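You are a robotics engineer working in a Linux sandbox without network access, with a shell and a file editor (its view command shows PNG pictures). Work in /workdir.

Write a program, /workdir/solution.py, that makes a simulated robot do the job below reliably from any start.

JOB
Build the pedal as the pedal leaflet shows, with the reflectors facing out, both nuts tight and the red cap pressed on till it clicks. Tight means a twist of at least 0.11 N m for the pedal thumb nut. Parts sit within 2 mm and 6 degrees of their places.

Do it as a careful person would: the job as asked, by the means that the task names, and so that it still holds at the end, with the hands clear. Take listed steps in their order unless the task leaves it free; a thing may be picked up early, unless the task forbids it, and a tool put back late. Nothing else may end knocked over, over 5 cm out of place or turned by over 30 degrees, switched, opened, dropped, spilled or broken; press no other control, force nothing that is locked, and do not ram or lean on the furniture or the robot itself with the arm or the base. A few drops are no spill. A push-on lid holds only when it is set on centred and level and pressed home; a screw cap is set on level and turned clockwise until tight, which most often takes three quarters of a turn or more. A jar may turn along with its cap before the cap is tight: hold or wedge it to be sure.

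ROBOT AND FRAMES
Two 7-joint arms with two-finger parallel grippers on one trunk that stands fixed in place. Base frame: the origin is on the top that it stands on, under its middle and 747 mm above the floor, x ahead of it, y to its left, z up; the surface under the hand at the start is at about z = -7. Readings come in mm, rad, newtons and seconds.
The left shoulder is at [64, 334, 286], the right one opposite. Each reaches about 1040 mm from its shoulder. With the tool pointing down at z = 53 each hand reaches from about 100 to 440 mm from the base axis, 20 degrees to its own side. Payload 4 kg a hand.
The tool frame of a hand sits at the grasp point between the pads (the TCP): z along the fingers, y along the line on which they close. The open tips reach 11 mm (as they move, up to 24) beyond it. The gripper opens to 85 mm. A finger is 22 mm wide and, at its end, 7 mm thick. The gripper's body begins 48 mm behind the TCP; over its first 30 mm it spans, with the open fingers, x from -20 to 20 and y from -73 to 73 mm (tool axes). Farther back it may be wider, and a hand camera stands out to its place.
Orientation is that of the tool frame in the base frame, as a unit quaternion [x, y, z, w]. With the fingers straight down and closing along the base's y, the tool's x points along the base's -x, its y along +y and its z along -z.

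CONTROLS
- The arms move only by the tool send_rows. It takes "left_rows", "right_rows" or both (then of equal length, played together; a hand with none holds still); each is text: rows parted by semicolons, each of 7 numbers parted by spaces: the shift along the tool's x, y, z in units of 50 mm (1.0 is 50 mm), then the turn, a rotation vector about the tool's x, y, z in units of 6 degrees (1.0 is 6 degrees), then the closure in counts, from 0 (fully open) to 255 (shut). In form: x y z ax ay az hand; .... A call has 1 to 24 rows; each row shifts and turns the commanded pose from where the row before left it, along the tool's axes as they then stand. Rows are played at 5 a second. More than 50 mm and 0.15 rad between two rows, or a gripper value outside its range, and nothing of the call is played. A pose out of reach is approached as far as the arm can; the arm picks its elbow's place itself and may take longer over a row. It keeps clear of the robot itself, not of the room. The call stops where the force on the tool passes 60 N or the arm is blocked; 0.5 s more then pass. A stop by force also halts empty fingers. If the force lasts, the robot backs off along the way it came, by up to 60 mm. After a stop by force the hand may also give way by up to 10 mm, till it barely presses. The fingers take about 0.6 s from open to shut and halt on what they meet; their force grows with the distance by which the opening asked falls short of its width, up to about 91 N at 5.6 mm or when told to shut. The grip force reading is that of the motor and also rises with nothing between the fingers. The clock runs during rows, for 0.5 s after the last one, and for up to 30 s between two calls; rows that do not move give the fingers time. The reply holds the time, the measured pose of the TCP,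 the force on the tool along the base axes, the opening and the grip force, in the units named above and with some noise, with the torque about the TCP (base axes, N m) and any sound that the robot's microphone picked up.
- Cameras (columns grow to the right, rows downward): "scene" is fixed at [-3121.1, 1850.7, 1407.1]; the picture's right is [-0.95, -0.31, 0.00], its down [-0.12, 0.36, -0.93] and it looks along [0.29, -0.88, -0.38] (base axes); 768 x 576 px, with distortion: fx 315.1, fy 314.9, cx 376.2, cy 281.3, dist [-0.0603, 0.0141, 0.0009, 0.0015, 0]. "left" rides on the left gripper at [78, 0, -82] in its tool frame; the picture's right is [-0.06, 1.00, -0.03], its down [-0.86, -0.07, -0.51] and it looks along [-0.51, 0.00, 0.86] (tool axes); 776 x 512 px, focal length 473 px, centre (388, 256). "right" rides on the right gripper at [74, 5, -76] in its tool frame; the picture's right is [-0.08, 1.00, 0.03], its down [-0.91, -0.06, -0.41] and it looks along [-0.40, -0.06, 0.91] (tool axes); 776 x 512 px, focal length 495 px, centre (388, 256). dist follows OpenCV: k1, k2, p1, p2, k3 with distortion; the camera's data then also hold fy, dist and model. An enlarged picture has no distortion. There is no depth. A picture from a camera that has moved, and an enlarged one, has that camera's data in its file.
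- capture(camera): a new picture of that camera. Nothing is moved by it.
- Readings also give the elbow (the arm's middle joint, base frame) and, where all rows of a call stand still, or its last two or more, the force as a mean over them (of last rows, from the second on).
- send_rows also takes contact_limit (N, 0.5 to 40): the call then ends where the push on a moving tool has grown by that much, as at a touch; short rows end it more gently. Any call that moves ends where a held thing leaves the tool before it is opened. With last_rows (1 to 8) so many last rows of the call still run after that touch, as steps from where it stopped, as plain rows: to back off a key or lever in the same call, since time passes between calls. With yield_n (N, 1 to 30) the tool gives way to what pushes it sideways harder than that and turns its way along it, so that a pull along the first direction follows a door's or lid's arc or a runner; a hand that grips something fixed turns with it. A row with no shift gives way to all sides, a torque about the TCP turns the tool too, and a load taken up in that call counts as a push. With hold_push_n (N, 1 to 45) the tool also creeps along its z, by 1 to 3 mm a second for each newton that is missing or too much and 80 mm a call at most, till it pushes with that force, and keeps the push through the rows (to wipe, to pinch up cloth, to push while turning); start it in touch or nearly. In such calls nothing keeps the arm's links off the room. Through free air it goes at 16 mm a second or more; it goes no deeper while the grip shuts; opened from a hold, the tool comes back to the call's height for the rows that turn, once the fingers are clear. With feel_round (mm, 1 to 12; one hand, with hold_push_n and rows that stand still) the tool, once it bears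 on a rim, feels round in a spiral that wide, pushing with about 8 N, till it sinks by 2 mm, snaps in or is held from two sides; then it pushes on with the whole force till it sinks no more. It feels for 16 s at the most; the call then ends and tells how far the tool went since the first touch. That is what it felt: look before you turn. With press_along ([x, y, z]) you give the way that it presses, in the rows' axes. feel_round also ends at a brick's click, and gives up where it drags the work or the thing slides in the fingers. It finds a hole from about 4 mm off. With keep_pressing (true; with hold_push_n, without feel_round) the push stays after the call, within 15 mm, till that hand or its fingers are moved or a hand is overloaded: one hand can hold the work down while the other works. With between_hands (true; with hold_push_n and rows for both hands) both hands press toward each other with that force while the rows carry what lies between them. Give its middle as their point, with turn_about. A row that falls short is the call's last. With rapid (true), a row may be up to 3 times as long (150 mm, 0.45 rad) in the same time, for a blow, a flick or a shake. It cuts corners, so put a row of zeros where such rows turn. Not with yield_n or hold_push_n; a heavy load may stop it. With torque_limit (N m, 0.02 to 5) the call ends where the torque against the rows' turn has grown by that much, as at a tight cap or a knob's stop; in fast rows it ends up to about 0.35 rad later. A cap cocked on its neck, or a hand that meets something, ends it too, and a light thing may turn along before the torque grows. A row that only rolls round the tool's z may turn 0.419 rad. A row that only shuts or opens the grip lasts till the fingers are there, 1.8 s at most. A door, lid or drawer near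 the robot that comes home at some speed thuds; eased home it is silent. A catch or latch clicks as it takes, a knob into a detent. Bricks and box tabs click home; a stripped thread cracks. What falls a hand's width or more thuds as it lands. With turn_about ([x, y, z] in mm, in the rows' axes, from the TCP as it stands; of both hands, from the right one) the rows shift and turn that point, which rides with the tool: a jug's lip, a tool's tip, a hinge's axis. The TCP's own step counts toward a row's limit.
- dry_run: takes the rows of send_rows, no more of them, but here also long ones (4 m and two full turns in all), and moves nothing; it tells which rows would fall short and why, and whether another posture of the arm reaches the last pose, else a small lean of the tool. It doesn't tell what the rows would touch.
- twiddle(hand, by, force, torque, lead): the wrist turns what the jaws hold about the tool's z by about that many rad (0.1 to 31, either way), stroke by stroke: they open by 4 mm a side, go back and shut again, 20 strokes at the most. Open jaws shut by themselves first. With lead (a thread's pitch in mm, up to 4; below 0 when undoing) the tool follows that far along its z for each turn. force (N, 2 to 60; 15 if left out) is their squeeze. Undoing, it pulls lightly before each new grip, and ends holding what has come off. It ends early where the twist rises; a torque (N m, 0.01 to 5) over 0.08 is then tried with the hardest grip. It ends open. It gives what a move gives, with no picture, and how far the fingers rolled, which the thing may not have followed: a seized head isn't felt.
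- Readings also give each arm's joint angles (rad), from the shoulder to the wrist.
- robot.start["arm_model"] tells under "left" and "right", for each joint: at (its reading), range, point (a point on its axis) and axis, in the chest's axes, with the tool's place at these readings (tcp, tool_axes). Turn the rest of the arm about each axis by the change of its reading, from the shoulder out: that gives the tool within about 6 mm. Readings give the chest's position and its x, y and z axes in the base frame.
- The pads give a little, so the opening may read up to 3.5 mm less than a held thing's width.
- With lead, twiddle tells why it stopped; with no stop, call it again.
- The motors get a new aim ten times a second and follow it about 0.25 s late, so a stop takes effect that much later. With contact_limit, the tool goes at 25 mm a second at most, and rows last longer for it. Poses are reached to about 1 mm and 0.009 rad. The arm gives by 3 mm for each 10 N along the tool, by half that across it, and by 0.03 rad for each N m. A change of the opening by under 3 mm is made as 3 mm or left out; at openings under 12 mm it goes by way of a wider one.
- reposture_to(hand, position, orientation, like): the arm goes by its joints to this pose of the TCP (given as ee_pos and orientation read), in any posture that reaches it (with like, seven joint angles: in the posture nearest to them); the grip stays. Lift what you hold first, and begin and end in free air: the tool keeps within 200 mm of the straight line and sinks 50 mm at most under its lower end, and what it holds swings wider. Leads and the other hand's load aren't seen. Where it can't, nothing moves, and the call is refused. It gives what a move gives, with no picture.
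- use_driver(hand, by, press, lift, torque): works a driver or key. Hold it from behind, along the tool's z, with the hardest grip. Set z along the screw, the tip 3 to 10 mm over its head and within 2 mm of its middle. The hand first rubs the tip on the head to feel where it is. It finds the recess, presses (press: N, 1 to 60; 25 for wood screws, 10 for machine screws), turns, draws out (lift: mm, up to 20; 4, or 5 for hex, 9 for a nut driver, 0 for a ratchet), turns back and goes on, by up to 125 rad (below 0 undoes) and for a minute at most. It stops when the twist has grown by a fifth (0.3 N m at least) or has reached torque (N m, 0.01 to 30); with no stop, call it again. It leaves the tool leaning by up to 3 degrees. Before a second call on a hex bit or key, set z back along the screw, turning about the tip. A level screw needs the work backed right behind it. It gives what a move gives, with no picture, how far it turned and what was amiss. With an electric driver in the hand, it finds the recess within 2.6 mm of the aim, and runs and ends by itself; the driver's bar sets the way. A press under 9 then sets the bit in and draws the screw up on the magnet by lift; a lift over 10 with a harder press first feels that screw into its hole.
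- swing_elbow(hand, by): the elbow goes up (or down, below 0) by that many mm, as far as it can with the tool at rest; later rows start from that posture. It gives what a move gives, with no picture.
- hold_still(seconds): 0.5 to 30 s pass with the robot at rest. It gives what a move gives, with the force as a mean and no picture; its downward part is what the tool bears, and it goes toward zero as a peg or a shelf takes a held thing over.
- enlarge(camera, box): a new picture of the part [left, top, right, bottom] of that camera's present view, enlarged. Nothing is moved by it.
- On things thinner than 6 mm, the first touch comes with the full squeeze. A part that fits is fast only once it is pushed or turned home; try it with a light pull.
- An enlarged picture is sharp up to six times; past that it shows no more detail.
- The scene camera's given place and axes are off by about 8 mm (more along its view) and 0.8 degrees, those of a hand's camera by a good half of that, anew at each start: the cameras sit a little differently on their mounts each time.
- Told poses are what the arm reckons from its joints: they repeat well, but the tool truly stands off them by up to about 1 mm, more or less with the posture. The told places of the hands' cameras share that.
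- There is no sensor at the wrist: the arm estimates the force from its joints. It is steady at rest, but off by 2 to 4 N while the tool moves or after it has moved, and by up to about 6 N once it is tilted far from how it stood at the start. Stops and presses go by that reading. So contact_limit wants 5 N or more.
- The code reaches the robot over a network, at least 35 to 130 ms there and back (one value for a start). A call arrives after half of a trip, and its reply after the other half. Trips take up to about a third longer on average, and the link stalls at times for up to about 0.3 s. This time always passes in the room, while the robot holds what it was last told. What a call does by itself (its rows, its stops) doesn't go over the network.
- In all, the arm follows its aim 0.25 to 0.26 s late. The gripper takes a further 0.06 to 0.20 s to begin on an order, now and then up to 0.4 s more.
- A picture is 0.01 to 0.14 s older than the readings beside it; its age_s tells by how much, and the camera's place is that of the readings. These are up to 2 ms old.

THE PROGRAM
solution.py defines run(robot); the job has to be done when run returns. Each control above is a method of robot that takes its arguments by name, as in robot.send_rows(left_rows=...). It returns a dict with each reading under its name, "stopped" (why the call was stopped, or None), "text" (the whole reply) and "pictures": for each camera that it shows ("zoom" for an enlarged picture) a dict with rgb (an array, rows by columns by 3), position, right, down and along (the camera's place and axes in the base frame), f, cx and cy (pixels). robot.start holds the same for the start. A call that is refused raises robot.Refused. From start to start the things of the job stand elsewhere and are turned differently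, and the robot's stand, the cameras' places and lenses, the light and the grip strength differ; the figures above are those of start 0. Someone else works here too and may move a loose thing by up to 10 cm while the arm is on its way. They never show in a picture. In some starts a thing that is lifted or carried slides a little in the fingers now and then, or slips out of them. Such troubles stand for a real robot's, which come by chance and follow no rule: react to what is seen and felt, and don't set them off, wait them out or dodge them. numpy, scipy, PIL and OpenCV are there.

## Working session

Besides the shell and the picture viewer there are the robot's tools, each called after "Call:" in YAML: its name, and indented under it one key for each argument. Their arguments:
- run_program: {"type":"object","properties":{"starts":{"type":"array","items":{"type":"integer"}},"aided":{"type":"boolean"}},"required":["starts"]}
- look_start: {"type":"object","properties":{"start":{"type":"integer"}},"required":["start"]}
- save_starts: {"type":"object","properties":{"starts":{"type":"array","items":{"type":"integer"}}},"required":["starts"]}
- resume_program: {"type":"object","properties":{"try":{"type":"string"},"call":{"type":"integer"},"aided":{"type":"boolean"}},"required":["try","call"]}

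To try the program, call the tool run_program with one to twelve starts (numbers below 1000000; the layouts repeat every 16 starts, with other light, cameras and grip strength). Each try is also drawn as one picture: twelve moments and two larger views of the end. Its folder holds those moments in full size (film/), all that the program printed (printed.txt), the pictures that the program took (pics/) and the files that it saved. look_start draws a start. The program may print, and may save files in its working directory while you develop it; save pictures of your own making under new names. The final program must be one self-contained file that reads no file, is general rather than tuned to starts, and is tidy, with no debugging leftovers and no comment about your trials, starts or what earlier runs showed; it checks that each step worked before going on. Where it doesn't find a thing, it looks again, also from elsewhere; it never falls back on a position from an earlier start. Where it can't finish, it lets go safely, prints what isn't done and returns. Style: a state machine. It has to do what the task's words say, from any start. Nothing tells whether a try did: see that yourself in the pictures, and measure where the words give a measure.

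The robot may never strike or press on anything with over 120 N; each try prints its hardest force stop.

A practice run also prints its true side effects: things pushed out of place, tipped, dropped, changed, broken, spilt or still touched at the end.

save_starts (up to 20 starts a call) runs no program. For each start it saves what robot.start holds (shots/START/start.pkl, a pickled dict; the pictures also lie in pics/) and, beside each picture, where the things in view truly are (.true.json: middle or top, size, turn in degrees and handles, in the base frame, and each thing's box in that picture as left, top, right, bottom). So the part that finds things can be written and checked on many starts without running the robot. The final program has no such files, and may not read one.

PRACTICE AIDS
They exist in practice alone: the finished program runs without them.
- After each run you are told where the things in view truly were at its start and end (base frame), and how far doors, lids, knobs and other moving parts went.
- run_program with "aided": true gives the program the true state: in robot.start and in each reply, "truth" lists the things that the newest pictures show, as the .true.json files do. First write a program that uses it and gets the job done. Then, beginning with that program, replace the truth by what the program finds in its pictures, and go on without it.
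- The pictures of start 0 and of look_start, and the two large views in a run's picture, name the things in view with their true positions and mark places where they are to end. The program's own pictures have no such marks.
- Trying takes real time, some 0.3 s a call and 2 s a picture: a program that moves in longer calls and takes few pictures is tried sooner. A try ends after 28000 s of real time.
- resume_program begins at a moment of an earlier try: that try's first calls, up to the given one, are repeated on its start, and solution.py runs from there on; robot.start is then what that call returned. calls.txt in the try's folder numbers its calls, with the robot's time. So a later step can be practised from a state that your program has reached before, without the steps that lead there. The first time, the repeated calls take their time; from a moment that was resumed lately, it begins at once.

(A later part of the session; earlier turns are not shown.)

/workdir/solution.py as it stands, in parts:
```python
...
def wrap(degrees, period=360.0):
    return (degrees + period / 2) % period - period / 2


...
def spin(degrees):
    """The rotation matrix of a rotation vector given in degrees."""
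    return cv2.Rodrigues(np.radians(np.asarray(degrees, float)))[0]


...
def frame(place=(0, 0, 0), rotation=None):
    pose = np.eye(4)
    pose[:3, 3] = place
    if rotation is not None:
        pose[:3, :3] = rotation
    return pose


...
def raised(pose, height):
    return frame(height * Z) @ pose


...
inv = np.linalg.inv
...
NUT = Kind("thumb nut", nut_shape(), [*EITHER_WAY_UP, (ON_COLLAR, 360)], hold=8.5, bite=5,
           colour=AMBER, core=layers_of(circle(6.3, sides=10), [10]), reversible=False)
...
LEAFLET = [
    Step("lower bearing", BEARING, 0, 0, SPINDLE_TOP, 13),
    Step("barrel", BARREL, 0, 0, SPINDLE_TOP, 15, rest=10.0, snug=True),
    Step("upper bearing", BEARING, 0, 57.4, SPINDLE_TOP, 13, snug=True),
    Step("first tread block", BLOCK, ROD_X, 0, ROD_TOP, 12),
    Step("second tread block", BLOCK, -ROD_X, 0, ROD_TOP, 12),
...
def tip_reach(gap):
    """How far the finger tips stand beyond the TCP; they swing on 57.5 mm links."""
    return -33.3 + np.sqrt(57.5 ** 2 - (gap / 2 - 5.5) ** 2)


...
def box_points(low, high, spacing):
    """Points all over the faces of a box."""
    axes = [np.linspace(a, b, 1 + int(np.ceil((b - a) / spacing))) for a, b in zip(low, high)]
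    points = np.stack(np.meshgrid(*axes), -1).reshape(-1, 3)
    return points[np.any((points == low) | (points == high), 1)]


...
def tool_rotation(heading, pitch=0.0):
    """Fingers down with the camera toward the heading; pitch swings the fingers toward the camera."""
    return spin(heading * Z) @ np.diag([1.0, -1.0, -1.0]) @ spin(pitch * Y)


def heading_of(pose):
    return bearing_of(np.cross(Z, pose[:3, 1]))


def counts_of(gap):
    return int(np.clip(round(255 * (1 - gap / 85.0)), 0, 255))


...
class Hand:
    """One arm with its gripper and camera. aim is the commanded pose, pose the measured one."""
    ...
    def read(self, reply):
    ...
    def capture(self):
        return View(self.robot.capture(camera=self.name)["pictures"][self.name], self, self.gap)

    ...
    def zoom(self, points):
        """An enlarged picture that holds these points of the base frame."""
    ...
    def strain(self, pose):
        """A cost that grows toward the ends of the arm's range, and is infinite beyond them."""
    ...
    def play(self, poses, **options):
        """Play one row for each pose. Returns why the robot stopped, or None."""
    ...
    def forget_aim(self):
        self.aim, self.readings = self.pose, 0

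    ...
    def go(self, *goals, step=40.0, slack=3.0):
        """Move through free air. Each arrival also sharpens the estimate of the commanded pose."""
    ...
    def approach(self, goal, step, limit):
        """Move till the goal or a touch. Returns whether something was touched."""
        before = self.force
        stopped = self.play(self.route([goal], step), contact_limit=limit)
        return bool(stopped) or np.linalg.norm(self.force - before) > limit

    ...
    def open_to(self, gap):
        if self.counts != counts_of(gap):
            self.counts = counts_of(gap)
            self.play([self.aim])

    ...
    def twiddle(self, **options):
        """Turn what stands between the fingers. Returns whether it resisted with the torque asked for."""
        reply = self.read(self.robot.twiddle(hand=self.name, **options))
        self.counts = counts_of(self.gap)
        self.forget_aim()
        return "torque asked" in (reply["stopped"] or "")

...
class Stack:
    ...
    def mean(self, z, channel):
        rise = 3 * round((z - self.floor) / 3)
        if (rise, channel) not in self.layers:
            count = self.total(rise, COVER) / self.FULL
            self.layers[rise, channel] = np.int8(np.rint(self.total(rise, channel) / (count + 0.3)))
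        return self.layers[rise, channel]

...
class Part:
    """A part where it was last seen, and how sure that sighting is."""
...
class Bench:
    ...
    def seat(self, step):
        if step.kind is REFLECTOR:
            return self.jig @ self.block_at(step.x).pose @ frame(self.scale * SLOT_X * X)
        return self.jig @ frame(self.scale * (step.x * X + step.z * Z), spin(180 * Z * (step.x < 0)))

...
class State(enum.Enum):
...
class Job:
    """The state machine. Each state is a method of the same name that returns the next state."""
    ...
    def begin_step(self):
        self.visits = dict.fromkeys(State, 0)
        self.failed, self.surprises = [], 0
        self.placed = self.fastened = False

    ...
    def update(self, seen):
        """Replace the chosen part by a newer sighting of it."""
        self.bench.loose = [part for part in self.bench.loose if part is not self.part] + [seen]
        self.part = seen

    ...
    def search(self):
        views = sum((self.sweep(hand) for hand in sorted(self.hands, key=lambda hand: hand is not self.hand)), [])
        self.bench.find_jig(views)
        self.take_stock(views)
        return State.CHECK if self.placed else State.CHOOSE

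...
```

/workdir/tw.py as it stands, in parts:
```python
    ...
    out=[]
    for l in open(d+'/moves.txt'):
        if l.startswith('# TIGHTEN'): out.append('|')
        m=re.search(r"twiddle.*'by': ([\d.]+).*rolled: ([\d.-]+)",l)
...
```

```bash
cd /workdir && cat > exp_probe.py <<'E'


def run(robot):
    seen = {}
    for n in ("left", "right"):
        r = robot.capture(camera=n)
        robot.start["pictures"][n] = r["pictures"][n]
        seen[n] = r["truth"]
    hand = min([Hand(robot, "right"), Hand(robot, "left")], key=lambda h: h.pose[2, 3])
    nuts = [np.array(x["centre"]) for x in seen[hand.name] if "thumb nut" in x["name"]]
    nuts.sort(key=lambda p: np.linalg.norm(p - hand.pose[:3, 3]))
    state = {}

    def look(i):
        t = robot.capture(camera=hand.name)["truth"]
        ns = [x for x in t if "thumb nut" in x["name"]]
        for k in range(2):
            near = min(ns, key=lambda x: np.linalg.norm(np.array(x["centre"]) - nuts[k]))
            if np.linalg.norm(np.array(near["centre"]) - nuts[k]) < 35:
                nuts[k] = np.array(near["centre"], float)
        nut = min(ns, key=lambda x: np.linalg.norm(np.array(x["centre"]) - nuts[i]))
        plate = [x for x in t if "end plate" in x["name"]][0]
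        state.update(nut=nut, plate=plate)
        return nut["yaw"], plate["yaw"]

    heading = heading_of(hand.pose)
    tz = lambda: float(hand.reply[hand.name + "_ft_torque"][2])
    for i in range(2):
        pose = lambda: frame(nuts[i] + (tip_reach(26) + 2) * Z, tool_rotation(heading)) @ frame(np.zeros(3), spin(-10 * Z))
        hand.counts = counts_of(27)
        hand.go(raised(pose(), 25))
        n0, p0 = look(i)
        out = [f"{'second' if i == 0 else 'first'} nut z {state['nut']['foot_top_z']} tilt {state['nut']['tilt']} plate {state['plate']['foot_top_z']} tilt {state['plate']['tilt']} |"]
        hand.approach(pose(), 4, 8)
        hand.open_to(5)
        for way in (-1, 1, 1, 1):
            ts = []
            for k in range(14):
                hand.play([hand.aim @ frame(np.zeros(3), spin(1.25 * way * Z))]); ts.append(tz())
            n, p = look(i)
            out.append(f"{wrap(n - n0 - p + p0):.0f}/{wrap(p - p0):.0f}:{np.mean(ts[2:]):.2f}")
        hand.open_to(28)
        hand.go(raised(hand.aim, 25))
        n, p = look(i)
        print(*out, f"let go {wrap(n - n0 - p + p0):.0f}/{wrap(p - p0):.0f}")
        heading += wrap(p - p0)
E
cat src/*.py exp_probe.py > solution.py && python3 -m py_compile solution.py
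```

```text
(no output)
```

Call:
resume_program:
  try: "058_start8007"
  call: 326
  aided: true

```text
start 8007: the program ran to its end; ended at 1034 s after 136 calls; force stops 0; side effects: none; picture: runs/074_start8007/film.png
truly, at the start (base frame, mm): pedal barrel middle [235.0, -81.0, 39.0], turned -139.0 degrees; rubber tread block middle [277.0, 414.0, 39.0], turned -136.0 degrees; pedal reflector middle [324.0, 465.0, 38.0], turned 87.0 degrees; rubber tread block middle [208.0, 386.0, 39.0], turned 40.0 degrees; pedal reflector middle [309.0, 404.0, 38.0], turned 69.0 degrees; pedal end plate middle [339.0, -17.0, 22.0], turned 96.0 degrees; pedal leaflet middle [535.0, -153.0, 125.0], turned -101.0 degrees; cassette leaflet middle [612.0, 417.0, 125.0], turned -93.0 degrees; pedal board middle [287.0, 203.0, 11.0], turned -93.0 degrees; pedal spindle in its jig middle [235.0, 205.0, 65.0], turned -93.0 degrees; bicycle bell middle [828.0, 153.0, 47.0], turned 3.0 degrees
truly, at the end (base frame, mm): pedal barrel middle [236.0, 205.0, 78.0], turned -113.0 degrees; rubber tread block middle [237.0, 234.0, 78.0], turned 86.0 degrees; rubber tread block middle [234.0, 178.0, 78.0], turned -94.0 degrees; pedal end plate middle [236.0, 206.0, 109.0], turned 86.0 degrees; pedal thumb nut middle [234.0, 180.0, 117.0], turned 8.0 degrees; pedal thumb nut middle [237.0, 232.0, 117.0], turned 128.0 degrees; dust cap middle [248.0, 18.0, 16.0], turned -83.0 degrees; pedal spindle in its jig middle [236.0, 206.0, 65.0], turned -94.0 degrees; pedal board middle [287.0, 203.0, 11.0], turned -93.0 degrees; cassette board middle [420.0, 196.0, -223.0], turned -93.0 degrees; cassette leaflet middle [612.0, 417.0, 125.0], turned -93.0 degrees
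second nut z [111.0, 124.0] tilt 0 plate [108.0, 111.0] tilt 0 | 17/0:-0.05 11/0:0.17 -5/0:0.30 -22/0:0.44 let go -22/0
first nut z [111.0, 124.0] tilt 0 plate [108.0, 111.0] tilt 0 | 17/0:-0.10 0/0:0.32 -17/0:0.30 -33/-1:0.60 let go -33/-1
```

Call:
resume_program:
  try: "058_start8014"
  call: 328
  aided: true

```text
start 8014: the program ran to its end; ended at 1072 s after 136 calls; force stops 0; side effects: none; picture: runs/075_start8014/film.png
truly, at the start (base frame, mm): rubber tread block middle [396.0, 271.0, 34.0], turned -92.0 degrees; pedal reflector middle [337.0, 338.0, 33.0], turned 86.0 degrees; rubber tread block middle [351.0, 273.0, 34.0], turned 97.0 degrees; pedal reflector middle [325.0, 240.0, 33.0], turned -94.0 degrees; pedal end plate middle [332.0, -151.0, 17.0], turned -107.0 degrees; dust cap middle [412.0, -171.0, 0.0], turned -61.0 degrees; pedal leaflet middle [565.0, -219.0, 125.0], turned -101.0 degrees; cassette leaflet middle [619.0, 270.0, 125.0], turned -95.0 degrees; pedal board middle [288.0, 65.0, 6.0], turned -95.0 degrees; pedal spindle in its jig middle [237.0, 69.0, 60.0], turned -95.0 degrees
truly, at the end (base frame, mm): pedal barrel middle [237.0, 69.0, 73.0], turned 30.0 degrees; rubber tread block middle [240.0, 97.0, 73.0], turned 83.0 degrees; pedal reflector middle [233.0, 32.0, 72.0], turned -96.0 degrees; rubber tread block middle [234.0, 40.0, 73.0], turned -96.0 degrees; pedal end plate middle [237.0, 68.0, 104.0], turned -96.0 degrees; pedal thumb nut middle [240.0, 95.0, 112.0], turned 174.0 degrees; pedal thumb nut middle [234.0, 43.0, 112.0], turned 133.0 degrees; dust cap middle [412.0, -171.0, 0.0], turned -61.0 degrees; pedal spindle in its jig middle [237.0, 69.0, 60.0], turned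 -96.0 degrees; pedal board middle [288.0, 65.0, 6.0], turned -95.0 degrees; pedal leaflet middle [565.0, -219.0, 125.0], turned -101.0 degrees; cassette board middle [421.0, 55.0, -228.0], turned -95.0 degrees; cassette leaflet middle [619.0, 270.0, 125.0], turned -95.0 degrees
second nut z [105.0, 118.0] tilt 0 plate [102.0, 105.0] tilt 0 | 16/1:-0.44 10/0:-0.14 -5/0:0.02 -22/0:0.08 let go -22/0
first nut z [105.0, 118.0] tilt 0 plate [102.0, 105.0] tilt 0 | 15/0:-0.41 -1/0:0.18 -17/-1:0.30 -32/-1:0.35 let go -32/-1
```

Call:
resume_program:
  try: "058_start8006"
  call: 364
  aided: true

```text
start 8006: the program ran to its end; ended at 1081 s after 136 calls; force stops 0; side effects: none; picture: runs/076_start8006/film.png
truly, at the start (base frame, mm): rubber tread block middle [456.0, 158.0, 25.0], turned -167.0 degrees; pedal reflector middle [333.0, 178.0, 36.0], turned 72.0 degrees; pedal end plate middle [338.0, -238.0, 19.0], turned 76.0 degrees; pedal thumb nut middle [410.0, -213.0, 1.0], turned 60.0 degrees; dust cap middle [326.0, -374.0, 1.0], turned -134.0 degrees; pedal leaflet middle [545.0, -294.0, 133.0], turned -97.0 degrees; cassette leaflet middle [646.0, 187.0, 133.0], turned -97.0 degrees; pedal board middle [308.0, -6.0, 8.0], turned -97.0 degrees; pedal spindle in its jig middle [255.0, 0.0, 64.0], turned -97.0 degrees
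truly, at the end (base frame, mm): pedal barrel middle [256.0, 0.0, 77.0], turned 59.0 degrees; rubber tread block middle [253.0, -29.0, 77.0], turned -97.0 degrees; rubber tread block middle [260.0, 29.0, 77.0], turned 84.0 degrees; pedal reflector middle [252.0, -38.0, 76.0], turned 83.0 degrees; pedal end plate middle [256.0, 0.0, 109.0], turned 84.0 degrees; pedal thumb nut middle [253.0, -27.0, 117.0], turned 115.0 degrees; dust cap middle [326.0, -374.0, 1.0], turned -134.0 degrees; pedal spindle in its jig middle [256.0, 0.0, 64.0], turned -97.0 degrees; pedal board middle [308.0, -6.0, 8.0], turned -97.0 degrees; pedal leaflet middle [545.0, -294.0, 133.0], turned -97.0 degrees; cassette board middle [440.0, -21.0, -226.0], turned -97.0 degrees; cassette leaflet middle [646.0, 187.0, 133.0], turned -97.0 degrees
second nut z [111.0, 124.0] tilt 0 plate [108.0, 111.0] tilt 0 | 16/1:-0.01 0/0:0.18 -7/0:0.20 -22/0:0.11 let go -22/0
first nut z [111.0, 124.0] tilt 0 plate [108.0, 111.0] tilt 0 | 17/1:-0.04 0/1:0.08 -12/1:0.18 -20/1:0.08 let go -20/1
```

Call:
resume_program:
  try: "058_start8013"
  call: 347
  aided: true

```text
start 8013: the program ran to its end; ended at 1278 s after 136 calls; force stops 0; side effects: none; picture: runs/077_start8013/film.png
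truly, at the start (base frame, mm): rubber tread block middle [294.0, 211.0, 36.0], turned -178.0 degrees; dust cap middle [331.0, -388.0, 1.0], turned 174.0 degrees; pedal leaflet middle [583.0, -236.0, 119.0], turned -92.0 degrees; bicycle bell middle [758.0, -18.0, 41.0], turned -41.0 degrees; cassette leaflet middle [569.0, 214.0, 119.0], turned -87.0 degrees; bicycle bell middle [758.0, 62.0, 41.0], turned -58.0 degrees; bicycle bell lever middle [775.0, 36.0, 42.0], turned to -0.0 degrees (shut 0.0, open 35.0); pedal board middle [266.0, -29.0, 7.0], turned -87.0 degrees; bicycle bell middle [890.0, -3.0, 41.0], turned -28.0 degrees; pedal spindle in its jig middle [213.0, -32.0, 63.0], turned -87.0 degrees; bicycle bell middle [891.0, 113.0, 41.0], turned 16.0 degrees
truly, at the end (base frame, mm): pedal barrel middle [214.0, -32.0, 76.0], turned -24.0 degrees; rubber tread block middle [215.0, -60.0, 76.0], turned -88.0 degrees; rubber tread block middle [213.0, -3.0, 76.0], turned 90.0 degrees; pedal reflector middle [216.0, -69.0, 75.0], turned 92.0 degrees; pedal end plate middle [215.0, -31.0, 108.0], turned -88.0 degrees; pedal thumb nut middle [213.0, -5.0, 117.0], turned 118.0 degrees; pedal thumb nut middle [215.0, -59.0, 117.0], turned -114.0 degrees; dust cap middle [331.0, -388.0, 1.0], turned 174.0 degrees; pedal spindle in its jig middle [214.0, -32.0, 63.0], turned -88.0 degrees; pedal board middle [266.0, -30.0, 7.0], turned -87.0 degrees; pedal leaflet middle [583.0, -236.0, 119.0], turned -92.0 degrees; cassette board middle [399.0, -23.0, -227.0], turned -87.0 degrees
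truly, parts that move: bicycle bell lever turns from 0 (shut) to 35 (open) degrees: -0 at the start, -0 to -0 on the way, -0 at the end
second nut z [110.0, 123.0] tilt 0 plate [107.0, 110.0] tilt 0 | 8/1:-0.28 8/1:-0.01 3/0:0.26 1/0:0.11 let go 1/0
first nut z [110.0, 123.0] tilt 0 plate [107.0, 110.0] tilt 0 | 11/0:-0.22 6/0:-0.06 1/0:0.26 -4/0:0.19 let go -4/0
```

```bash
cd /workdir && cat devjob.py && grep -n "LEAFLET" -A16 src/b_shapes.py | head -60 && grep -n "^[A-Z_, ]* = " src/b_shapes.py | cut -c1-170
```

```text
KN={'bearing':'pedal bearing','barrel':'pedal barrel','tread block':'rubber tread block','reflector':'pedal reflector','end plate':'pedal end plate','thumb nut':'pedal thumb nut','red cap':'dust cap','jig':'pedal spindle in its jig'}
def instrument(robot):
    import traceback
    def tr(b, p):
        c = carry(b.sized(p.pose), p.kind.centre if p.kind is not JIG else [0, 0, 18.55]); T = [t for t in robot.truth or [] if t['name'] == KN[p.kind.name]]
        if not T: return ''
        t = min(T, key=lambda t: np.linalg.norm(t['centre'] - c)); return ' | err%s yaw%d tilt%d' % ((c - t['centre']).round(1), t['yaw'], t['tilt'])
    def ds(b, p): return '%s m%.2f %s%s' % (p.kind.name, p.merit, ps(p.pose), tr(b, p))
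    def wrapm(cls, name, fmt):
        f = getattr(cls, name)
        def g(s, *a, **k):
            t = time.process_time(); r = f(s, *a, **k); log('   ', name, '#%d' % (robot.n - 1), '%.1fs' % (time.process_time() - t), fmt(s, r, *a)); return r
        g.__name__ = name; setattr(cls, name, g)
    ref = Bench.refine; fit0 = fit
    def fit1(*a): r = fit0(*a); SZ.append(r[0][-1]); return r
    SZ = []; globals()['fit'] = fit1
    def refine(s, *a, **k): s.last = ref(s, *a, **k); return s.last
    Bench.refine = refine
    wrapm(Bench, 'confirm', lambda s, r, v, p: ds(s, r) + ' moved%s' % (r.pose[:3, 3] - p.pose[:3, 3]).round(1))
    wrapm(Bench, 'study', lambda s, r, *a: ds(s, r))
    wrapm(Bench, 'follow_jig', lambda s, r, *a: ds(s, s.last) + ' sz%.3f' % SZ[-1])
    wrapm(Bench, 'find_jig', lambda s, r, *a: ps(s.jig))
    wrapm(Bench, 'follow_block', lambda s, r, *a: 'm%.2f ' % s.last.merit + ps(inv(s.jig) @ s.last.pose) + tr(s, s.last))
    wrapm(Bench, 'find_on_jig', lambda s, r, v, st: '%s m%.2f ' % (st.title, r.merit) + ps(inv(s.seat(st)) @ r.pose) + tr(s, r))
    wrapm(Bench, 'find_in_hand', lambda s, r, v, k, h: '%s m%.2f d%s r%s' % (k.name, r.merit, carry(r.pose, k.middle) - carry(h, k.middle), unspin(r.pose[:3, :3] @ h[:3, :3].T)) + tr(s, Part(k, v.tool @ r.pose)) + ' sz%.3f' % SZ[-2])
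    wrapm(Bench, 'take_stock', lambda s, r, *a: 'scale %.3f board %s\n' % (s.scale, ps(s.board)) + '\n'.join('        %s m%.2f %s' % (p.kind.name, p.merit, ps(p.pose)) for p in s.loose))
    G = globals(); pg, fb = plan_grasp, fit_camera_to_bench
    def plan(*a):
        g = pg(*a)
        if g is None: return None
        log('    plan', g.hand.name, g.pose[:3, 3], 'head%.0f pitch%.0f w%.1f open%.0f cost%.0f' % (heading_of(g.pose), np.degrees(np.arcsin(g.pose[2, 0])), g.width, g.opening, g.cost), {'SEAT': 'seat', 'SET_DOWN': 'STAGE', 'SLIDE': 'STAGE-SLIDE'}[g.errand.name], 'pur%.1f' % g.purchase); return g
    def fitb(fv, v, *a):
        r = fb(fv, v, *a); log('    cal', v[0].hand.name, v[0].hand.correction[:3, 3], '->', r[0][:3, 3], unspin(r[0][:3, :3]), 'board', ps(r[1]), 'jig', ps(r[2]), 's%.4f' % r[3]); return r
    G['plan_grasp'], G['fit_camera_to_bench'] = plan, fitb
    pr = print
    def prn(*a, **k):
        if 'file' not in k: log('  >>', *a)
        pr(*a, **k)
    G['print'] = prn
    at = Job.attempt
    def attempt(s, action):
        log(action.__name__.upper(), s.steps[0].title if s.steps else '', 'call', robot.calls, 't%.0f' % robot.last['time_s']); pr('#', action.__name__.upper(), file=robot.full)
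        save_state(s, action.__name__, robot)
        return at(s, action)
    Job.attempt = attempt
KINDS = {k.name: k for k in (BEARING, BARREL, BLOCK, REFLECTOR, PLATE, NUT, CAP, JIG)}
def freeze(o, job, memo):
    if isinstance(o, Kind): return ('@kind', o.name)
    if isinstance(o, Step): return ('@step', LEAFLET.index(o))
    if isinstance(o, State): return ('@state', o.name)
    if isinstance(o, Errand): return ('@errand', o.name)
    if isinstance(o, Spy): return ('@robot',)
    if isinstance(o, (Part, Bench, Grasp, Hand)):
        if id(o) in memo: return ('@ref', id(o))
        memo.add(id(o)); return ('@obj', id(o), type(o).__name__, [(k, freeze(v, job, memo)) for k, v in vars(o).items() if k not in ('reply', 'last')])
    if isinstance(o, list): return [freeze(v, job, memo) for v in o]
    if isinstance(o, dict): return ('@dict', [(freeze(k, job, memo), freeze(v, job, memo)) for k, v in o.items()])
    return o
def thaw(o, robot, memo):
    if isinstance(o, list): return [thaw(v, robot, memo) for v in o]
    if isinstance(o, tuple) and o and isinstance(o[0], str) and o[0][0] == '@':
        t = o[0][1:]
        if t == 'obj':
            r = memo[o[1]] = object.__new__(globals()[o[2]])
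            for k, v in o[3]: setattr(r, k, thaw(v, robot, memo))
            if o[2] == 'Hand': r.picture_size = np.array([776., 512.])
            return r
        if t == 'errand': return Errand[o[1]]
        if t == 'dict': return {thaw(k, robot, memo): thaw(v, robot, memo) for k, v in o[1]}
        return robot if t == 'robot' else memo[o[1]] if t == 'ref' else KINDS[o[1]] if t == 'kind' else LEAFLET[o[1]] if t == 'step' else State[o[1]]
    return o
STATES = []
def save_state(job, name, robot):
    STATES.append((robot.calls, robot.n, name, freeze(vars(job), job, set())))
    pickle.dump(STATES, open('states.pkl', 'wb'))
RESUME = None
def run(robot):
    import traceback
    robot = Spy(robot); instrument(robot)
    try:
        if RESUME:
            import base64, zlib
            name, st = pickle.loads(zlib.decompress(base64.b64decode(RESUME)))
            job = object.__new__(Job); vars(job).update(thaw(st, robot, {}))
            for h in job.hands: h.read(robot.start); vars(h).setdefault('barred', [])
            if 'experiment' in globals(): name = experiment(job, robot)
            if name: job.run(State[name.upper()])
        else:
            Job(robot).run()
    except Exception:
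        log(traceback.format_exc()); raise
132:LEAFLET = [
133-    Step("lower bearing", BEARING, 0, 0, SPINDLE_TOP, 13),
134-    Step("barrel", BARREL, 0, 0, SPINDLE_TOP, 15, rest=10.0, snug=True),
135-    Step("upper bearing", BEARING, 0, 57.4, SPINDLE_TOP, 13, snug=True),
136-    Step("first tread block", BLOCK, ROD_X, 0, ROD_TOP, 12),
137-    Step("second tread block", BLOCK, -ROD_X, 0, ROD_TOP, 12),
138-    Step("first reflector", REFLECTOR, ROD_X + SLOT_X, 0, BODY_TOP, 0),
139-    Step("second reflector", REFLECTOR, -ROD_X - SLOT_X, 0, BODY_TOP, 0),
140-    Step("end plate", PLATE, 0, BODY_TOP, ROD_TOP, 14),
141-    Step("first thumb nut", NUT, ROD_X, PLATE_TOP, ROD_TOP, 26, rest=71.5),
142-    Step("second thumb nut", NUT, -ROD_X, PLATE_TOP, ROD_TOP, 26, rest=71.5),
143-    Step("red cap", CAP, 0, 67.7, SPINDLE_TOP, 0, rest=69.0, snug=True),
144-]
145-
146-# --------------------------------------------------------------------------- the gripper
147-
148-
5:ROD_X, SLOT_X = 28.0, 11.3
6:ROD_TOP, SPINDLE_TOP, BODY_TOP, PLATE_TOP = 78.3, 75.6, 64.0, 67.0
7:JIG_RISE, FOOT_HEIGHT, BOARD_THICKNESS = 41.2, 19.6, 12.0
8:BOARD_OUTLINE = rectangle(-360, 360, -110, 110)
9:FOOT_OUTLINE = rectangle(-64.7, 64.7, -44.7, 44.7)
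72:AMBER, RED, BLACK, BLUE, NAVY = range(5)
98:UPRIGHT, OVER, ON_BACK, ON_FRONT, ON_SIDE, ON_COLLAR = 0 * X, 180 * X, -90 * Y, 90 * Y, 90 * X, 51 * X
99:EITHER_WAY_UP = [(UPRIGHT, 0), (OVER, 0), (ON_SIDE, 360)]
100:BEARING = Kind("bearing", bearing_shape(), [(UPRIGHT, 0), (ON_SIDE, 180)], hold=3.25, bite=3.0,
102:BARREL = Kind("barrel", barrel_shape(), [(UPRIGHT, 0), (ON_SIDE, 180)], hold=54, bite=10,
104:BLOCK = Kind("tread block", block_shape(), [(UPRIGHT, 360), (ON_BACK, 180), (ON_FRONT, 180), (ON_SIDE, 360)],
106:REFLECTOR = Kind("reflector", reflector_shape(), [(UPRIGHT, 180), (ON_BACK, 180), (ON_SIDE, 180)],
108:PLATE = Kind("end plate", plate_shape(), [(UPRIGHT, 180)], hold=1.5, bite=3.5)
109:NUT = Kind("thumb nut", nut_shape(), [*EITHER_WAY_UP, (ON_COLLAR, 360)], hold=8.5, bite=5,
111:CAP = Kind("red cap", cap_shape(), EITHER_WAY_UP, hold=6.5, bite=4.5,
113:JIG = Kind("jig", jig_shape(), [(UPRIGHT, 180)], colour=BLUE, reversible=False,
115:BOARD = Shape(14.0).solid(BOARD_OUTLINE, -BOARD_THICKNESS, 0, creases=(0, 0, 0))
118:FIXTURES = ([(circle(8, x, -75), 8.0, BEARING) for x in (160, 230)]
132:LEAFLET = [
204:STRIP = strip_shape()
```

```bash
cd /workdir && python3 - <<'E'
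s=open('exp_probe.py').read().replace("def run(robot):","def probe(robot):").replace('"end plate"','"in its jig"')
s=s.replace('hand = min([Hand(robot, "right"), Hand(robot, "left")], key=lambda h: h.pose[2, 3])','hand = JOB[0].hand').replace('        robot.start["pictures"][n] = r["pictures"][n]\n','')
s+='''

JOB = []
def run(robot):
    tw0 = Hand.twiddle
    def tw(hand, **k):
        r = tw0(hand, **k); print(k["by"], hand.reply["fingers rolled"], r, hand.reply.get("heard") or "", end=" | "); return r
    Hand.twiddle = tw
    job = Job(robot); JOB.append(job)
    job.steps = [s for s in LEAFLET if s.kind is NUT]
    def check():
        job.bench.loose = [p for p in job.bench.loose if p is not job.part]
        job.bench.fitted.append(Part(NUT, inv(job.bench.jig) @ job.bench.seat(job.step)))
        job.steps.pop(0); job.begin_step(); print()
        return State.CHOOSE if job.steps else State.DONE
    job.check = check
    job.run()
    probe(robot)
'''
open('exp_bare.py','w').write(s)
E
cat src/*.py exp_bare.py > solution.py && python3 -m py_compile solution.py
```

```text
(no output)
```

Call:
run_program:
  starts: [7002,7005]
  aided: true

```text
start 7002: the program ran to its end; ended at 695 s after 257 calls; force stops 0; side effects: none; picture: runs/078_start7002/film.png
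truly, at the start (base frame, mm): pedal thumb nut middle [438.0, -80.0, -2.0], turned 160.0 degrees; pedal leaflet middle [572.0, -254.0, 114.0], turned -94.0 degrees; cassette leaflet middle [595.0, 245.0, 114.0], turned -90.0 degrees; pedal board middle [280.0, 17.0, 4.0], turned -90.0 degrees; pedal spindle in its jig middle [226.0, 17.0, 62.0], turned -90.0 degrees
truly, at the end (base frame, mm): pedal bearing middle [205.0, -143.0, 14.0], turned 91.0 degrees; pedal bearing middle [205.0, -213.0, 14.0], turned -96.0 degrees; pedal barrel middle [311.0, -332.0, 34.0], turned 138.0 degrees; rubber tread block middle [263.0, 225.0, 34.0], turned 110.0 degrees; pedal reflector middle [305.0, 322.0, 33.0], turned 88.0 degrees; pedal reflector middle [306.0, 206.0, 33.0], turned 89.0 degrees; pedal end plate middle [344.0, -213.0, 16.0], turned 94.0 degrees; pedal thumb nut middle [226.0, 45.0, 117.0], turned 32.0 degrees; pedal thumb nut middle [225.0, -11.0, 117.0], turned -118.0 degrees; dust cap middle [277.0, -148.0, 9.0], turned 91.0 degrees; pedal spindle in its jig middle [226.0, 17.0, 62.0], turned -91.0 degrees; pedal board middle [280.0, 17.0, 4.0], turned -90.0 degrees; hub in its jig middle [367.0, 16.0, -165.0], turned -90.0 degrees; pedal leaflet middle [572.0, -254.0, 114.0], turned -94.0 degrees; cassette board middle [413.0, 16.0, -231.0], turned -90.0 degrees
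16 14.661 False  | 16 10.472 False  | 16 8.866 True  | 0.3 0.0 True  | 0.3 0.035 True  | 
16 16.005 False  | 16 16.005 False  | 16 2.025 True  | 0.3 0.017 True  | 0.3 0.017 True  | 
The pedal is built.
second nut z [110.0, 124.0] tilt 0 plate [2.0, 121.0] tilt 0 | 17/0:-0.05 0/0:0.13 -3/0:0.50 -3/0:0.36 let go -3/0
first nut z [110.0, 124.0] tilt 0 plate [2.0, 121.0] tilt 0 | 17/0:0.05 0/0:0.14 -2/0:0.50 -3/0:0.55 let go -2/0

start 7005: the program ran to its end; ended at 757 s after 258 calls; force stops 0; side effects: none; picture: runs/078_start7005/film.png
truly, at the start (base frame, mm): pedal bearing middle [200.0, -187.0, 16.0], turned 87.0 degrees; pedal bearing middle [203.0, -255.0, 16.0], turned -92.0 degrees; pedal barrel middle [199.0, -394.0, 25.0], turned -11.0 degrees; rubber tread block middle [294.0, 211.0, 36.0], turned -178.0 degrees; pedal reflector middle [254.0, 246.0, 35.0], turned 80.0 degrees; rubber tread block middle [140.0, -81.0, 25.0], turned 114.0 degrees; pedal reflector middle [269.0, 173.0, 35.0], turned 91.0 degrees; pedal end plate middle [338.0, -249.0, 18.0], turned -103.0 degrees; pedal thumb nut middle [377.0, -236.0, 12.0], turned 122.0 degrees; dust cap middle [331.0, -388.0, 1.0], turned 174.0 degrees; pedal board middle [266.0, -29.0, 7.0], turned -87.0 degrees; pedal spindle in its jig middle [213.0, -32.0, 63.0], turned -87.0 degrees; pedal leaflet middle [583.0, -237.0, 119.0], turned -92.0 degrees; cassette leaflet middle [569.0, 214.0, 119.0], turned -87.0 degrees
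truly, at the end (base frame, mm): pedal bearing middle [200.0, -187.0, 16.0], turned 87.0 degrees; pedal bearing middle [203.0, -255.0, 16.0], turned -93.0 degrees; pedal barrel middle [199.0, -394.0, 25.0], turned -11.0 degrees; rubber tread block middle [294.0, 211.0, 36.0], turned -178.0 degrees; rubber tread block middle [140.0, -81.0, 25.0], turned 114.0 degrees; pedal end plate middle [339.0, -249.0, 18.0], turned -103.0 degrees; pedal thumb nut middle [212.0, -5.0, 117.0], turned -156.0 degrees; pedal thumb nut middle [214.0, -59.0, 117.0], turned -53.0 degrees; dust cap middle [331.0, -388.0, 1.0], turned 174.0 degrees; pedal spindle in its jig middle [213.0, -32.0, 63.0], turned -88.0 degrees; pedal board middle [266.0, -29.0, 7.0], turned -88.0 degrees; pedal leaflet middle [583.0, -237.0, 119.0], turned -92.0 degrees; cassette board middle [399.0, -24.0, -227.0], turned -87.0 degrees
16 14.835 False  | 16 8.57 False  | 16 8.57 False  | 16 1.326 True  | 0.3 0.017 True  | 0.3 0.035 True  | 
16 14.661 False  | 16 9.425 False  | 16 8.395 False  | 16 1.047 True  | 0.3 0.035 True  | 0.3 0.035 True  | 
The pedal is built.
second nut z [110.0, 123.0] tilt 0 plate [5.0, 121.0] tilt 0 | 18/0:0.05 1/0:0.03 -3/0:0.40 -3/0:0.45 let go -3/0
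first nut z [110.0, 123.0] tilt 0 plate [5.0, 121.0] tilt 0 | 17/0:-0.04 -1/0:0.16 -4/0:0.57 -4/0:0.20 let go -3/0
```

```bash
cd /workdir && grep -h "^TIGHTEN" runs/055_start7002/log.txt runs/055_start7005/log.txt && grep -m1 -B3 twiddle runs/078_start7002/calls.txt && cat > exp_far.py <<'E'


def run(robot):
    seen = {}
    for n in ("left", "right"):
        r = robot.capture(camera=n)
        robot.start["pictures"][n] = r["pictures"][n]
    hand = min([Hand(robot, "right"), Hand(robot, "left")], key=lambda h: h.pose[2, 3])
    S = dict(total=0.0, last=None)

    def look(guess=0.0):
        t = robot.capture(camera=hand.name)["truth"]
        nut = min([x for x in t if "thumb nut" in x["name"]], key=lambda x: np.linalg.norm(x["centre"] - hand.pose[:3, 3]))
        jig = [x for x in t if "spindle in its jig" in x["name"]][0]
        rel = jig["yaw"] - nut["yaw"]
        if S["last"] is not None:
            S["total"] += guess + wrap(rel - S["last"] - guess)
        S.update(last=rel, nut=nut)
        return f"{S['total']:.0f}/{jig['yaw']:.0f}"

    tz = lambda: float(hand.reply[hand.name + "_ft_torque"][2])
    grip = hand.pose
    print(look(), S["nut"]["foot_top_z"], grip[:3, 3])
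    for k in range(8):
        hand.approach(grip, 5, 8)
        r = hand.twiddle(by=16, force=20, torque=0.06, lead=0.8)
        rolled = np.degrees(hand.reply["fingers rolled"])
        hand.approach(grip, 5, 8)
        print(f"rolled {rolled:.0f}", r, look(rolled), S["nut"]["foot_top_z"])
        if r:
            break
    for stroke in range(STROKES):
        hand.go(grip @ frame(np.zeros(3), spin(-24 * Z)))
        hand.open_to(0)
        hand.play([raised(hand.aim, -k) for k in (2, 4, 6, 7)])
        hand.play([hand.aim] * 2)
        out, before = [f"F {hand.force} tz {tz()}"], S["total"]
        for g in range(3):
            ts = []
            for k in range(8):
                why = hand.play([hand.aim @ frame(np.zeros(3), spin(2 * Z))]); ts.append(tz())
                if hand.reply.get("heard") or why: print("heard", hand.reply.get("heard"), why)
            out.append(f"{look()}:{np.mean(ts):.2f}~{np.std(ts):.2f} fz {hand.force[2]:.0f}")
        hand.play([raised(hand.aim, 0.3 * hand.force[2])] * 2)
        hand.open_to(28)
        print(*out, "let go", look())
        if S["total"] - before < 5:
            break
E
(cat src/*.py; echo "STROKES = 8"; cat exp_far.py) > solution.py && python3 -m py_compile solution.py
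```

```text
TIGHTEN first thumb nut call 300 t556
TIGHTEN second thumb nut call 338 t779
TIGHTEN first thumb nut call 286 t525
TIGHTEN second thumb nut call 321 t735
77 127.1 s dry_run
78 128.3 s send_rows
79 130.0 s send_rows
80 199.6 s twiddle
```

Call:
resume_program:
  try: "055_start7002"
  call: 303
  aided: true

```text
start 7002: the program ran to its end; ended at 950 s after 289 calls; force stops 1, the hardest at 84 N; side effects: none; picture: runs/079_start7002/film.png
truly, at the start (base frame, mm): pedal thumb nut middle [438.0, -80.0, -2.0], turned 160.0 degrees; pedal leaflet middle [572.0, -254.0, 114.0], turned -94.0 degrees; cassette leaflet middle [595.0, 245.0, 114.0], turned -90.0 degrees; pedal board middle [280.0, 17.0, 4.0], turned -90.0 degrees; pedal spindle in its jig middle [226.0, 17.0, 62.0], turned -90.0 degrees
truly, at the end (base frame, mm): pedal barrel middle [226.0, 15.0, 75.0], turned -132.0 degrees; rubber tread block middle [225.0, -15.0, 75.0], turned -93.0 degrees; pedal reflector middle [225.0, -24.0, 74.0], turned 87.0 degrees; pedal end plate middle [226.0, 15.0, 109.0], turned 87.0 degrees; pedal thumb nut middle [225.0, -13.0, 117.0], turned 115.0 degrees; pedal spindle in its jig middle [226.0, 15.0, 62.0], turned -92.0 degrees; pedal board middle [281.0, 16.0, 4.0], turned -90.0 degrees; hub in its jig middle [367.0, 16.0, -165.0], turned -90.0 degrees; pedal leaflet middle [572.0, -254.0, 114.0], turned -94.0 degrees; cassette board middle [413.0, 16.0, -231.0], turned -90.0 degrees
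0/-90 [114.0, 128.0] [224.1 -10.3 144.1]
rolled 917 False 916/-90 [112.0, 126.0]
rolled 917 False 1834/-90 [110.0, 124.0]
rolled 118 True 1964/-90 [110.0, 124.0]
F [ 0.1  2.5 13.8] tz -0.02 1980/-90:0.08~0.05 fz 14 1995/-90:0.15~0.05 fz 14 1999/-91:0.18~0.06 fz 12 let go 2000/-91
F [ 2.3  3.  15.9] tz -0.1 2003/-91:0.18~0.06 fz 12 2016/-91:0.35~0.06 fz 13 2024/-91:0.42~0.05 fz 12 let go 2025/-91
F [-1.3  1.1 14.6] tz 0.1 2029/-91:0.44~0.04 fz 14 2033/-91:0.40~0.07 fz 12 2034/-91:0.38~0.08 fz 8 let go 2034/-91
F [ 0.4  3.1 15.7] tz 0.03 2039/-91:0.16~0.07 fz 12 2043/-91:0.21~0.03 fz 11 2046/-91:0.30~0.04 fz 9 let go 2046/-91
F [ 0.3  2.7 14.3] tz 0.08 2047/-91:0.21~0.06 fz 14 2051/-91:0.39~0.06 fz 10 2054/-92:0.36~0.06 fz 8 let go 2054/-92
F [ 0.6  3.8 13.2] tz 0.06 2055/-92:0.24~0.09 fz 13 2057/-92:0.30~0.12 fz 11 2061/-92:0.35~0.06 fz 7 let go 2061/-92
F [-0.7  3.3 13.1] tz 0.14 2062/-92:0.39~0.04 fz 12 2063/-92:0.34~0.05 fz 11 2066/-92:0.43~0.08 fz 10 let go 2067/-92
F [ 0.4  1.5 14.4] tz 0.0 2083/-92:0.13~0.06 fz 14 2097/-92:0.22~0.10 fz 13 2098/-92:0.43~0.03 fz 11 let go 2098/-92
```

```bash
cd /workdir && python3 - <<'E'
import re,glob
for d in sorted(glob.glob('runs/055*')):
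    out=[];tot=0;first=None
    for l in open(d+'/moves.txt'):
        if l.startswith('# TIGHTEN'):
            if tot: out.append('%.2f..%.2f'%(first or 0,tot))
            tot=0;first=None
        m=re.search(r"twiddle.*rolled: ([\d.-]+)",l)
        if m:
            tot+=float(m[1])
            if 'torque asked' in l and first is None: first=tot
    out.append('%.2f..%.2f'%(first or 0,tot)); print(d[5:],out)
s=open('exp_probe.py').read()
s=s[:s.index("        hand.open_to(5)")].replace("for i in range(2):\n        pose","for i in (0,):\n        pose")+'''        total, last = 0, p0 - n0
        for push in (0, 0, 0, 0, 0, 0, 10, 10, 20, 20, 20, 20, 0, 0):
            hand.go(pose() @ frame(np.zeros(3), spin(-35 * Z)))
            hand.open_to(0)
            hand.play([raised(hand.aim, -k) for k in np.linspace(0, push, 6)] + [raised(hand.aim, -push)] * 2)
            out = [f"push {push} fz {hand.force[2]:.0f} tz {tz():.2f} |"]
            for g in range(2):
                ts = []
                for k in range(9):
                    why = hand.play([hand.aim @ frame(np.zeros(3), spin(5 * Z))]); ts.append(tz())
                    if hand.reply.get("heard") or why: print("heard", hand.reply.get("heard"), why)
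                n, p = look(i)
                total += wrap(p - n - last); last = p - n
                out.append(f"{total:.0f}/{wrap(p - p0):.0f}:{np.mean(ts):.2f}~{np.std(ts):.2f} fz {hand.force[2]:.0f}")
            hand.play([raised(hand.aim, 0.3 * hand.force[2])] * 2)
            hand.open_to(28)
            hand.forget_aim()
            print(*out, state["nut"]["foot_top_z"])
'''
open('exp_on.py','w').write(s)
E
cat src/*.py exp_on.py > solution.py && python3 -m py_compile solution.py
```

```text
055_start7000 ['32.67..33.11', '32.64..34.14']
055_start7001 ['30.04..33.74', '33.70..34.35']
055_start7002 ['34.07..34.42', '34.44..34.75']
055_start7003 ['36.15..36.76', '36.36..36.77']
055_start7004 ['37.21..38.43', '37.86..39.65']
055_start7005 ['33.25..33.60', '33.28..33.63']
055_start7006 ['33.25..33.96', '33.23..33.58']
055_start7007 ['31.62..31.68']
055_start7008 ['30.79..31.12', '31.59..32.05']
055_start7010 ['31.35..31.69', '31.38..31.71']
055_start7012 ['38.03..38.54', '38.50..39.13']
055_start7014 ['37.04..37.37', '37.68..37.72']
```

Call:
resume_program:
  try: "058_start8006"
  call: 364
  aided: true

```text
start 8006: the program ran to its end; ended at 1305 s after 360 calls; force stops 0; side effects: none; picture: runs/080_start8006/film.png
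truly, at the start (base frame, mm): rubber tread block middle [456.0, 158.0, 25.0], turned -167.0 degrees; pedal reflector middle [333.0, 178.0, 36.0], turned 72.0 degrees; pedal end plate middle [338.0, -238.0, 19.0], turned 76.0 degrees; pedal thumb nut middle [410.0, -213.0, 1.0], turned 60.0 degrees; dust cap middle [326.0, -374.0, 1.0], turned -134.0 degrees; pedal leaflet middle [545.0, -294.0, 133.0], turned -97.0 degrees; cassette leaflet middle [646.0, 187.0, 133.0], turned -97.0 degrees; pedal board middle [308.0, -6.0, 8.0], turned -97.0 degrees; pedal spindle in its jig middle [255.0, 0.0, 64.0], turned -97.0 degrees
truly, at the end (base frame, mm): pedal barrel middle [262.0, 8.0, 77.0], turned 37.0 degrees; rubber tread block middle [248.0, -17.0, 77.0], turned -119.0 degrees; rubber tread block middle [276.0, 33.0, 77.0], turned 62.0 degrees; pedal end plate middle [262.0, 9.0, 109.0], turned 61.0 degrees; pedal thumb nut middle [275.0, 32.0, 117.0], turned -127.0 degrees; pedal thumb nut middle [249.0, -16.0, 117.0], turned 115.0 degrees; dust cap middle [326.0, -374.0, 1.0], turned -134.0 degrees; pedal spindle in its jig middle [262.0, 8.0, 64.0], turned -119.0 degrees; pedal board middle [310.0, -7.0, 8.0], turned -97.0 degrees; cassette leaflet middle [646.0, 187.0, 133.0], turned -97.0 degrees; cassette board middle [440.0, -21.0, -226.0], turned -97.0 degrees; pedal leaflet middle [545.0, -294.0, 133.0], turned -97.0 degrees
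push 0 fz -1 tz 0.04 | 34/0:0.33~0.13 fz -1 39/0:0.28~0.15 fz 4 [111.0, 124.0]
push 0 fz -2 tz -0.02 | 44/0:0.34~0.11 fz -1 53/0:0.32~0.08 fz -2 [111.0, 124.0]
push 0 fz -2 tz -0.06 | 58/0:0.34~0.14 fz -1 61/0:0.30~0.11 fz -2 [111.0, 124.0]
push 0 fz 0 tz -0.22 | 64/0:0.29~0.12 fz -2 66/-1:0.35~0.15 fz -2 [111.0, 124.0]
push 0 fz -2 tz -0.04 | 69/-1:0.33~0.11 fz -2 75/-1:0.34~0.07 fz -2 [111.0, 124.0]
push 0 fz -2 tz -0.02 | 79/-1:0.29~0.10 fz -2 81/-1:0.29~0.13 fz -1 [111.0, 124.0]
push 10 fz 23 tz 0.01 | 108/0:0.21~0.17 fz 19 110/0:0.29~0.14 fz 12 [111.0, 124.0]
push 10 fz 23 tz 0.07 | 153/0:0.13~0.08 fz 23 177/-1:0.16~0.07 fz 18 [110.0, 124.0]
push 20 fz 38 tz 0.21 | 179/-1:0.30~0.06 fz 25 209/-2:0.66~0.36 fz 28 [110.0, 124.0]
push 20 fz 37 tz 0.07 | 218/-3:0.28~0.14 fz 26 236/-3:0.61~0.32 fz 27 [110.0, 124.0]
push 20 fz 38 tz 0.14 | 242/-3:0.31~0.16 fz 27 245/-15:1.06~0.63 fz 27 [110.0, 124.0]
push 20 fz 38 tz 0.29 | 245/-16:0.30~0.23 fz 25 245/-20:0.77~0.32 fz 29 [110.0, 124.0]
push 0 fz 2 tz 0.06 | 245/-21:0.33~0.13 fz -1 245/-21:0.33~0.11 fz 2 [111.0, 124.0]
push 0 fz -2 tz 0.08 | 245/-22:0.35~0.08 fz -2 245/-22:0.32~0.16 fz -2 [111.0, 124.0]
```

```bash
cd /workdir && grep twiddle runs/078_start7002/calls.txt | tail -1 && python3 - <<'E'
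s=open('exp_probe.py').read().replace('"end plate"','"spindle in its jig"')
s=s[:s.index("        hand.open_to(5)")]+'''        def at():
            n, p = look(i)
            return f"[{wrap(n - n0 - p + p0):.0f}/{wrap(p - p0):.0f}]"
        def fine(step, groups):
            out = []
            for g in range(groups):
                ts = []
                for k in range(5):
                    hand.play([hand.aim @ frame(np.zeros(3), spin(step * Z))]); ts.append(tz())
                out.append(f"{np.mean(ts):.2f}" + (at() if g % 2 else ""))
            print("step", step, *out)
        if i == 0:
            for force in (3, 6, 12, 20, 30, 45, 60):
                hand.twiddle(by=-0.2, force=force)
                print("undo with", force, at(), hand.reply["stopped"], hand.reply["fingers rolled"])
                if abs(wrap(state["nut"]["yaw"] - n0)) > 8: break
                hand.approach(pose(), 4, 8)
        else:
            hand.open_to(0)
            print("shut", tz(), at())
            fine(-0.2, 14)
            fine(0.2, 22)
            fine(-0.2, 14)
            hand.open_to(28)
        hand.go(raised(hand.aim, 25))
'''
open('exp_fine.py','w').write(s)
E
cat src/*.py exp_fine.py > solution.py && python3 -m py_compile solution.py
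```

```text
120 583.5 s twiddle
```

Call:
resume_program:
  try: "078_start7002"
  call: 121
  aided: true

```text
start 7002: the program ran to its end; ended at 815 s after 290 calls; force stops 0; side effects: none; picture: runs/081_start7002/film.png
truly, at the start (base frame, mm): pedal thumb nut middle [438.0, -80.0, -2.0], turned 160.0 degrees; pedal leaflet middle [572.0, -254.0, 114.0], turned -94.0 degrees; cassette leaflet middle [595.0, 245.0, 114.0], turned -90.0 degrees; pedal board middle [280.0, 17.0, 4.0], turned -90.0 degrees; pedal spindle in its jig middle [226.0, 17.0, 62.0], turned -90.0 degrees
truly, at the end (base frame, mm): pedal bearing middle [205.0, -143.0, 14.0], turned 91.0 degrees; pedal bearing middle [205.0, -213.0, 14.0], turned -96.0 degrees; rubber tread block middle [263.0, 225.0, 34.0], turned 110.0 degrees; pedal reflector middle [305.0, 322.0, 33.0], turned 88.0 degrees; pedal reflector middle [306.0, 206.0, 33.0], turned 89.0 degrees; pedal end plate middle [344.0, -213.0, 16.0], turned 94.0 degrees; pedal thumb nut middle [226.0, 45.0, 117.0], turned 46.0 degrees; pedal thumb nut middle [225.0, -11.0, 117.0], turned -105.0 degrees; dust cap middle [277.0, -148.0, 9.0], turned 91.0 degrees; pedal spindle in its jig middle [226.0, 17.0, 62.0], turned -91.0 degrees; pedal board middle [280.0, 17.0, 4.0], turned -90.0 degrees; hub in its jig middle [367.0, 16.0, -165.0], turned -90.0 degrees; pedal leaflet middle [572.0, -254.0, 114.0], turned -94.0 degrees; cassette board middle [413.0, 16.0, -231.0], turned -90.0 degrees
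undo with 3 [11/0] None -0.209
shut 0.08 [0/0]
step -0.2 0.00 -0.00[2/0] -0.03 -0.00[4/0] -0.04 -0.06[5/0] -0.12 -0.05[8/0] -0.11 -0.09[10/0] 0.01 0.06[12/0] 0.02 0.05[14/0]
step 0.2 0.14 0.09[13/0] 0.10 0.17[11/0] 0.15 0.18[9/0] 0.14 0.20[7/0] 0.21 0.22[6/0] 0.20 0.20[4/0] 0.12 0.09[2/0] 0.07 0.03[0/0] 0.02 0.06[-1/0] 0.14 0.30[-2/0] 0.39 0.38[-2/0]
step -0.2 0.17 0.03[-1/0] 0.02 0.04[1/0] -0.01 0.00[3/0] 0.01 0.03[5/0] 0.00 0.03[7/0] 0.00 0.04[9/0] 0.10 0.04[11/0]
```

```bash
cd /workdir && python3 - <<'E'
s=open('exp_far.py').read()
s=s.replace('hand = min([Hand(robot, "right"), Hand(robot, "left")], key=lambda h: h.pose[2, 3])','hand, other = sorted([Hand(robot, "right"), Hand(robot, "left")], key=lambda h: h.pose[2, 3])')
s=s[:s.index("    for stroke in range(STROKES)")]+'''    target = np.array(S["nut"]["centre"]) - 6 * Z
    opts = []
    for heading in range(-80, 0, 5):
        for pitch in (-60, -55, -50):
            R = tool_rotation(heading, pitch); cam = frame(np.zeros(3), R) @ other.mount
            p = frame(target - 240 * cam[:3, 2] - cam[:3, 3], R)
            opts.append((other.strain(p) + pitch + abs(heading + 45) / 10, heading, pitch, p))
    best = min(opts, key=lambda o: o[0]); print(best[:3], best[3][:3, 3])
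    other.counts = 0
    other.go(raised(best[3], 120)); other.go(best[3], step=20)
    box = box_points(target - [16, 16, 12], target + [16, 16, 14], 90)
    other.zoom(box)
    for push in (8, 8, 8, 16, 16, 16, 16, 16, 16, 16, 16, 16, 16, 16):
        hand.go(raised(grip, 2) @ frame(np.zeros(3), spin(-22 * Z)))
        hand.open_to(0)
        hand.play([raised(hand.aim, -k) for k in np.linspace(0, push, 6)] + [raised(hand.aim, -push)] * 2)
        f0, ts = hand.force[2], []
        for k in range(9):
            why = hand.play([hand.aim @ frame(np.zeros(3), spin(5 * Z))]); ts.append(tz())
            if hand.reply.get("heard") or why: print("heard", hand.reply.get("heard"), why)
        f1 = hand.force[2]
        hand.play([raised(hand.aim, 0.4 * hand.force[2])] * 2)
        hand.open_to(28)
        hand.forget_aim()
        print(f"push {f0:.0f}>{f1:.0f} twist {np.mean(ts):.2f}", look())
        other.zoom(box)
'''
open('exp_side.py','w').write(s)
E
cat src/*.py exp_side.py > solution.py && python3 -m py_compile solution.py
```

```text
(no output)
```

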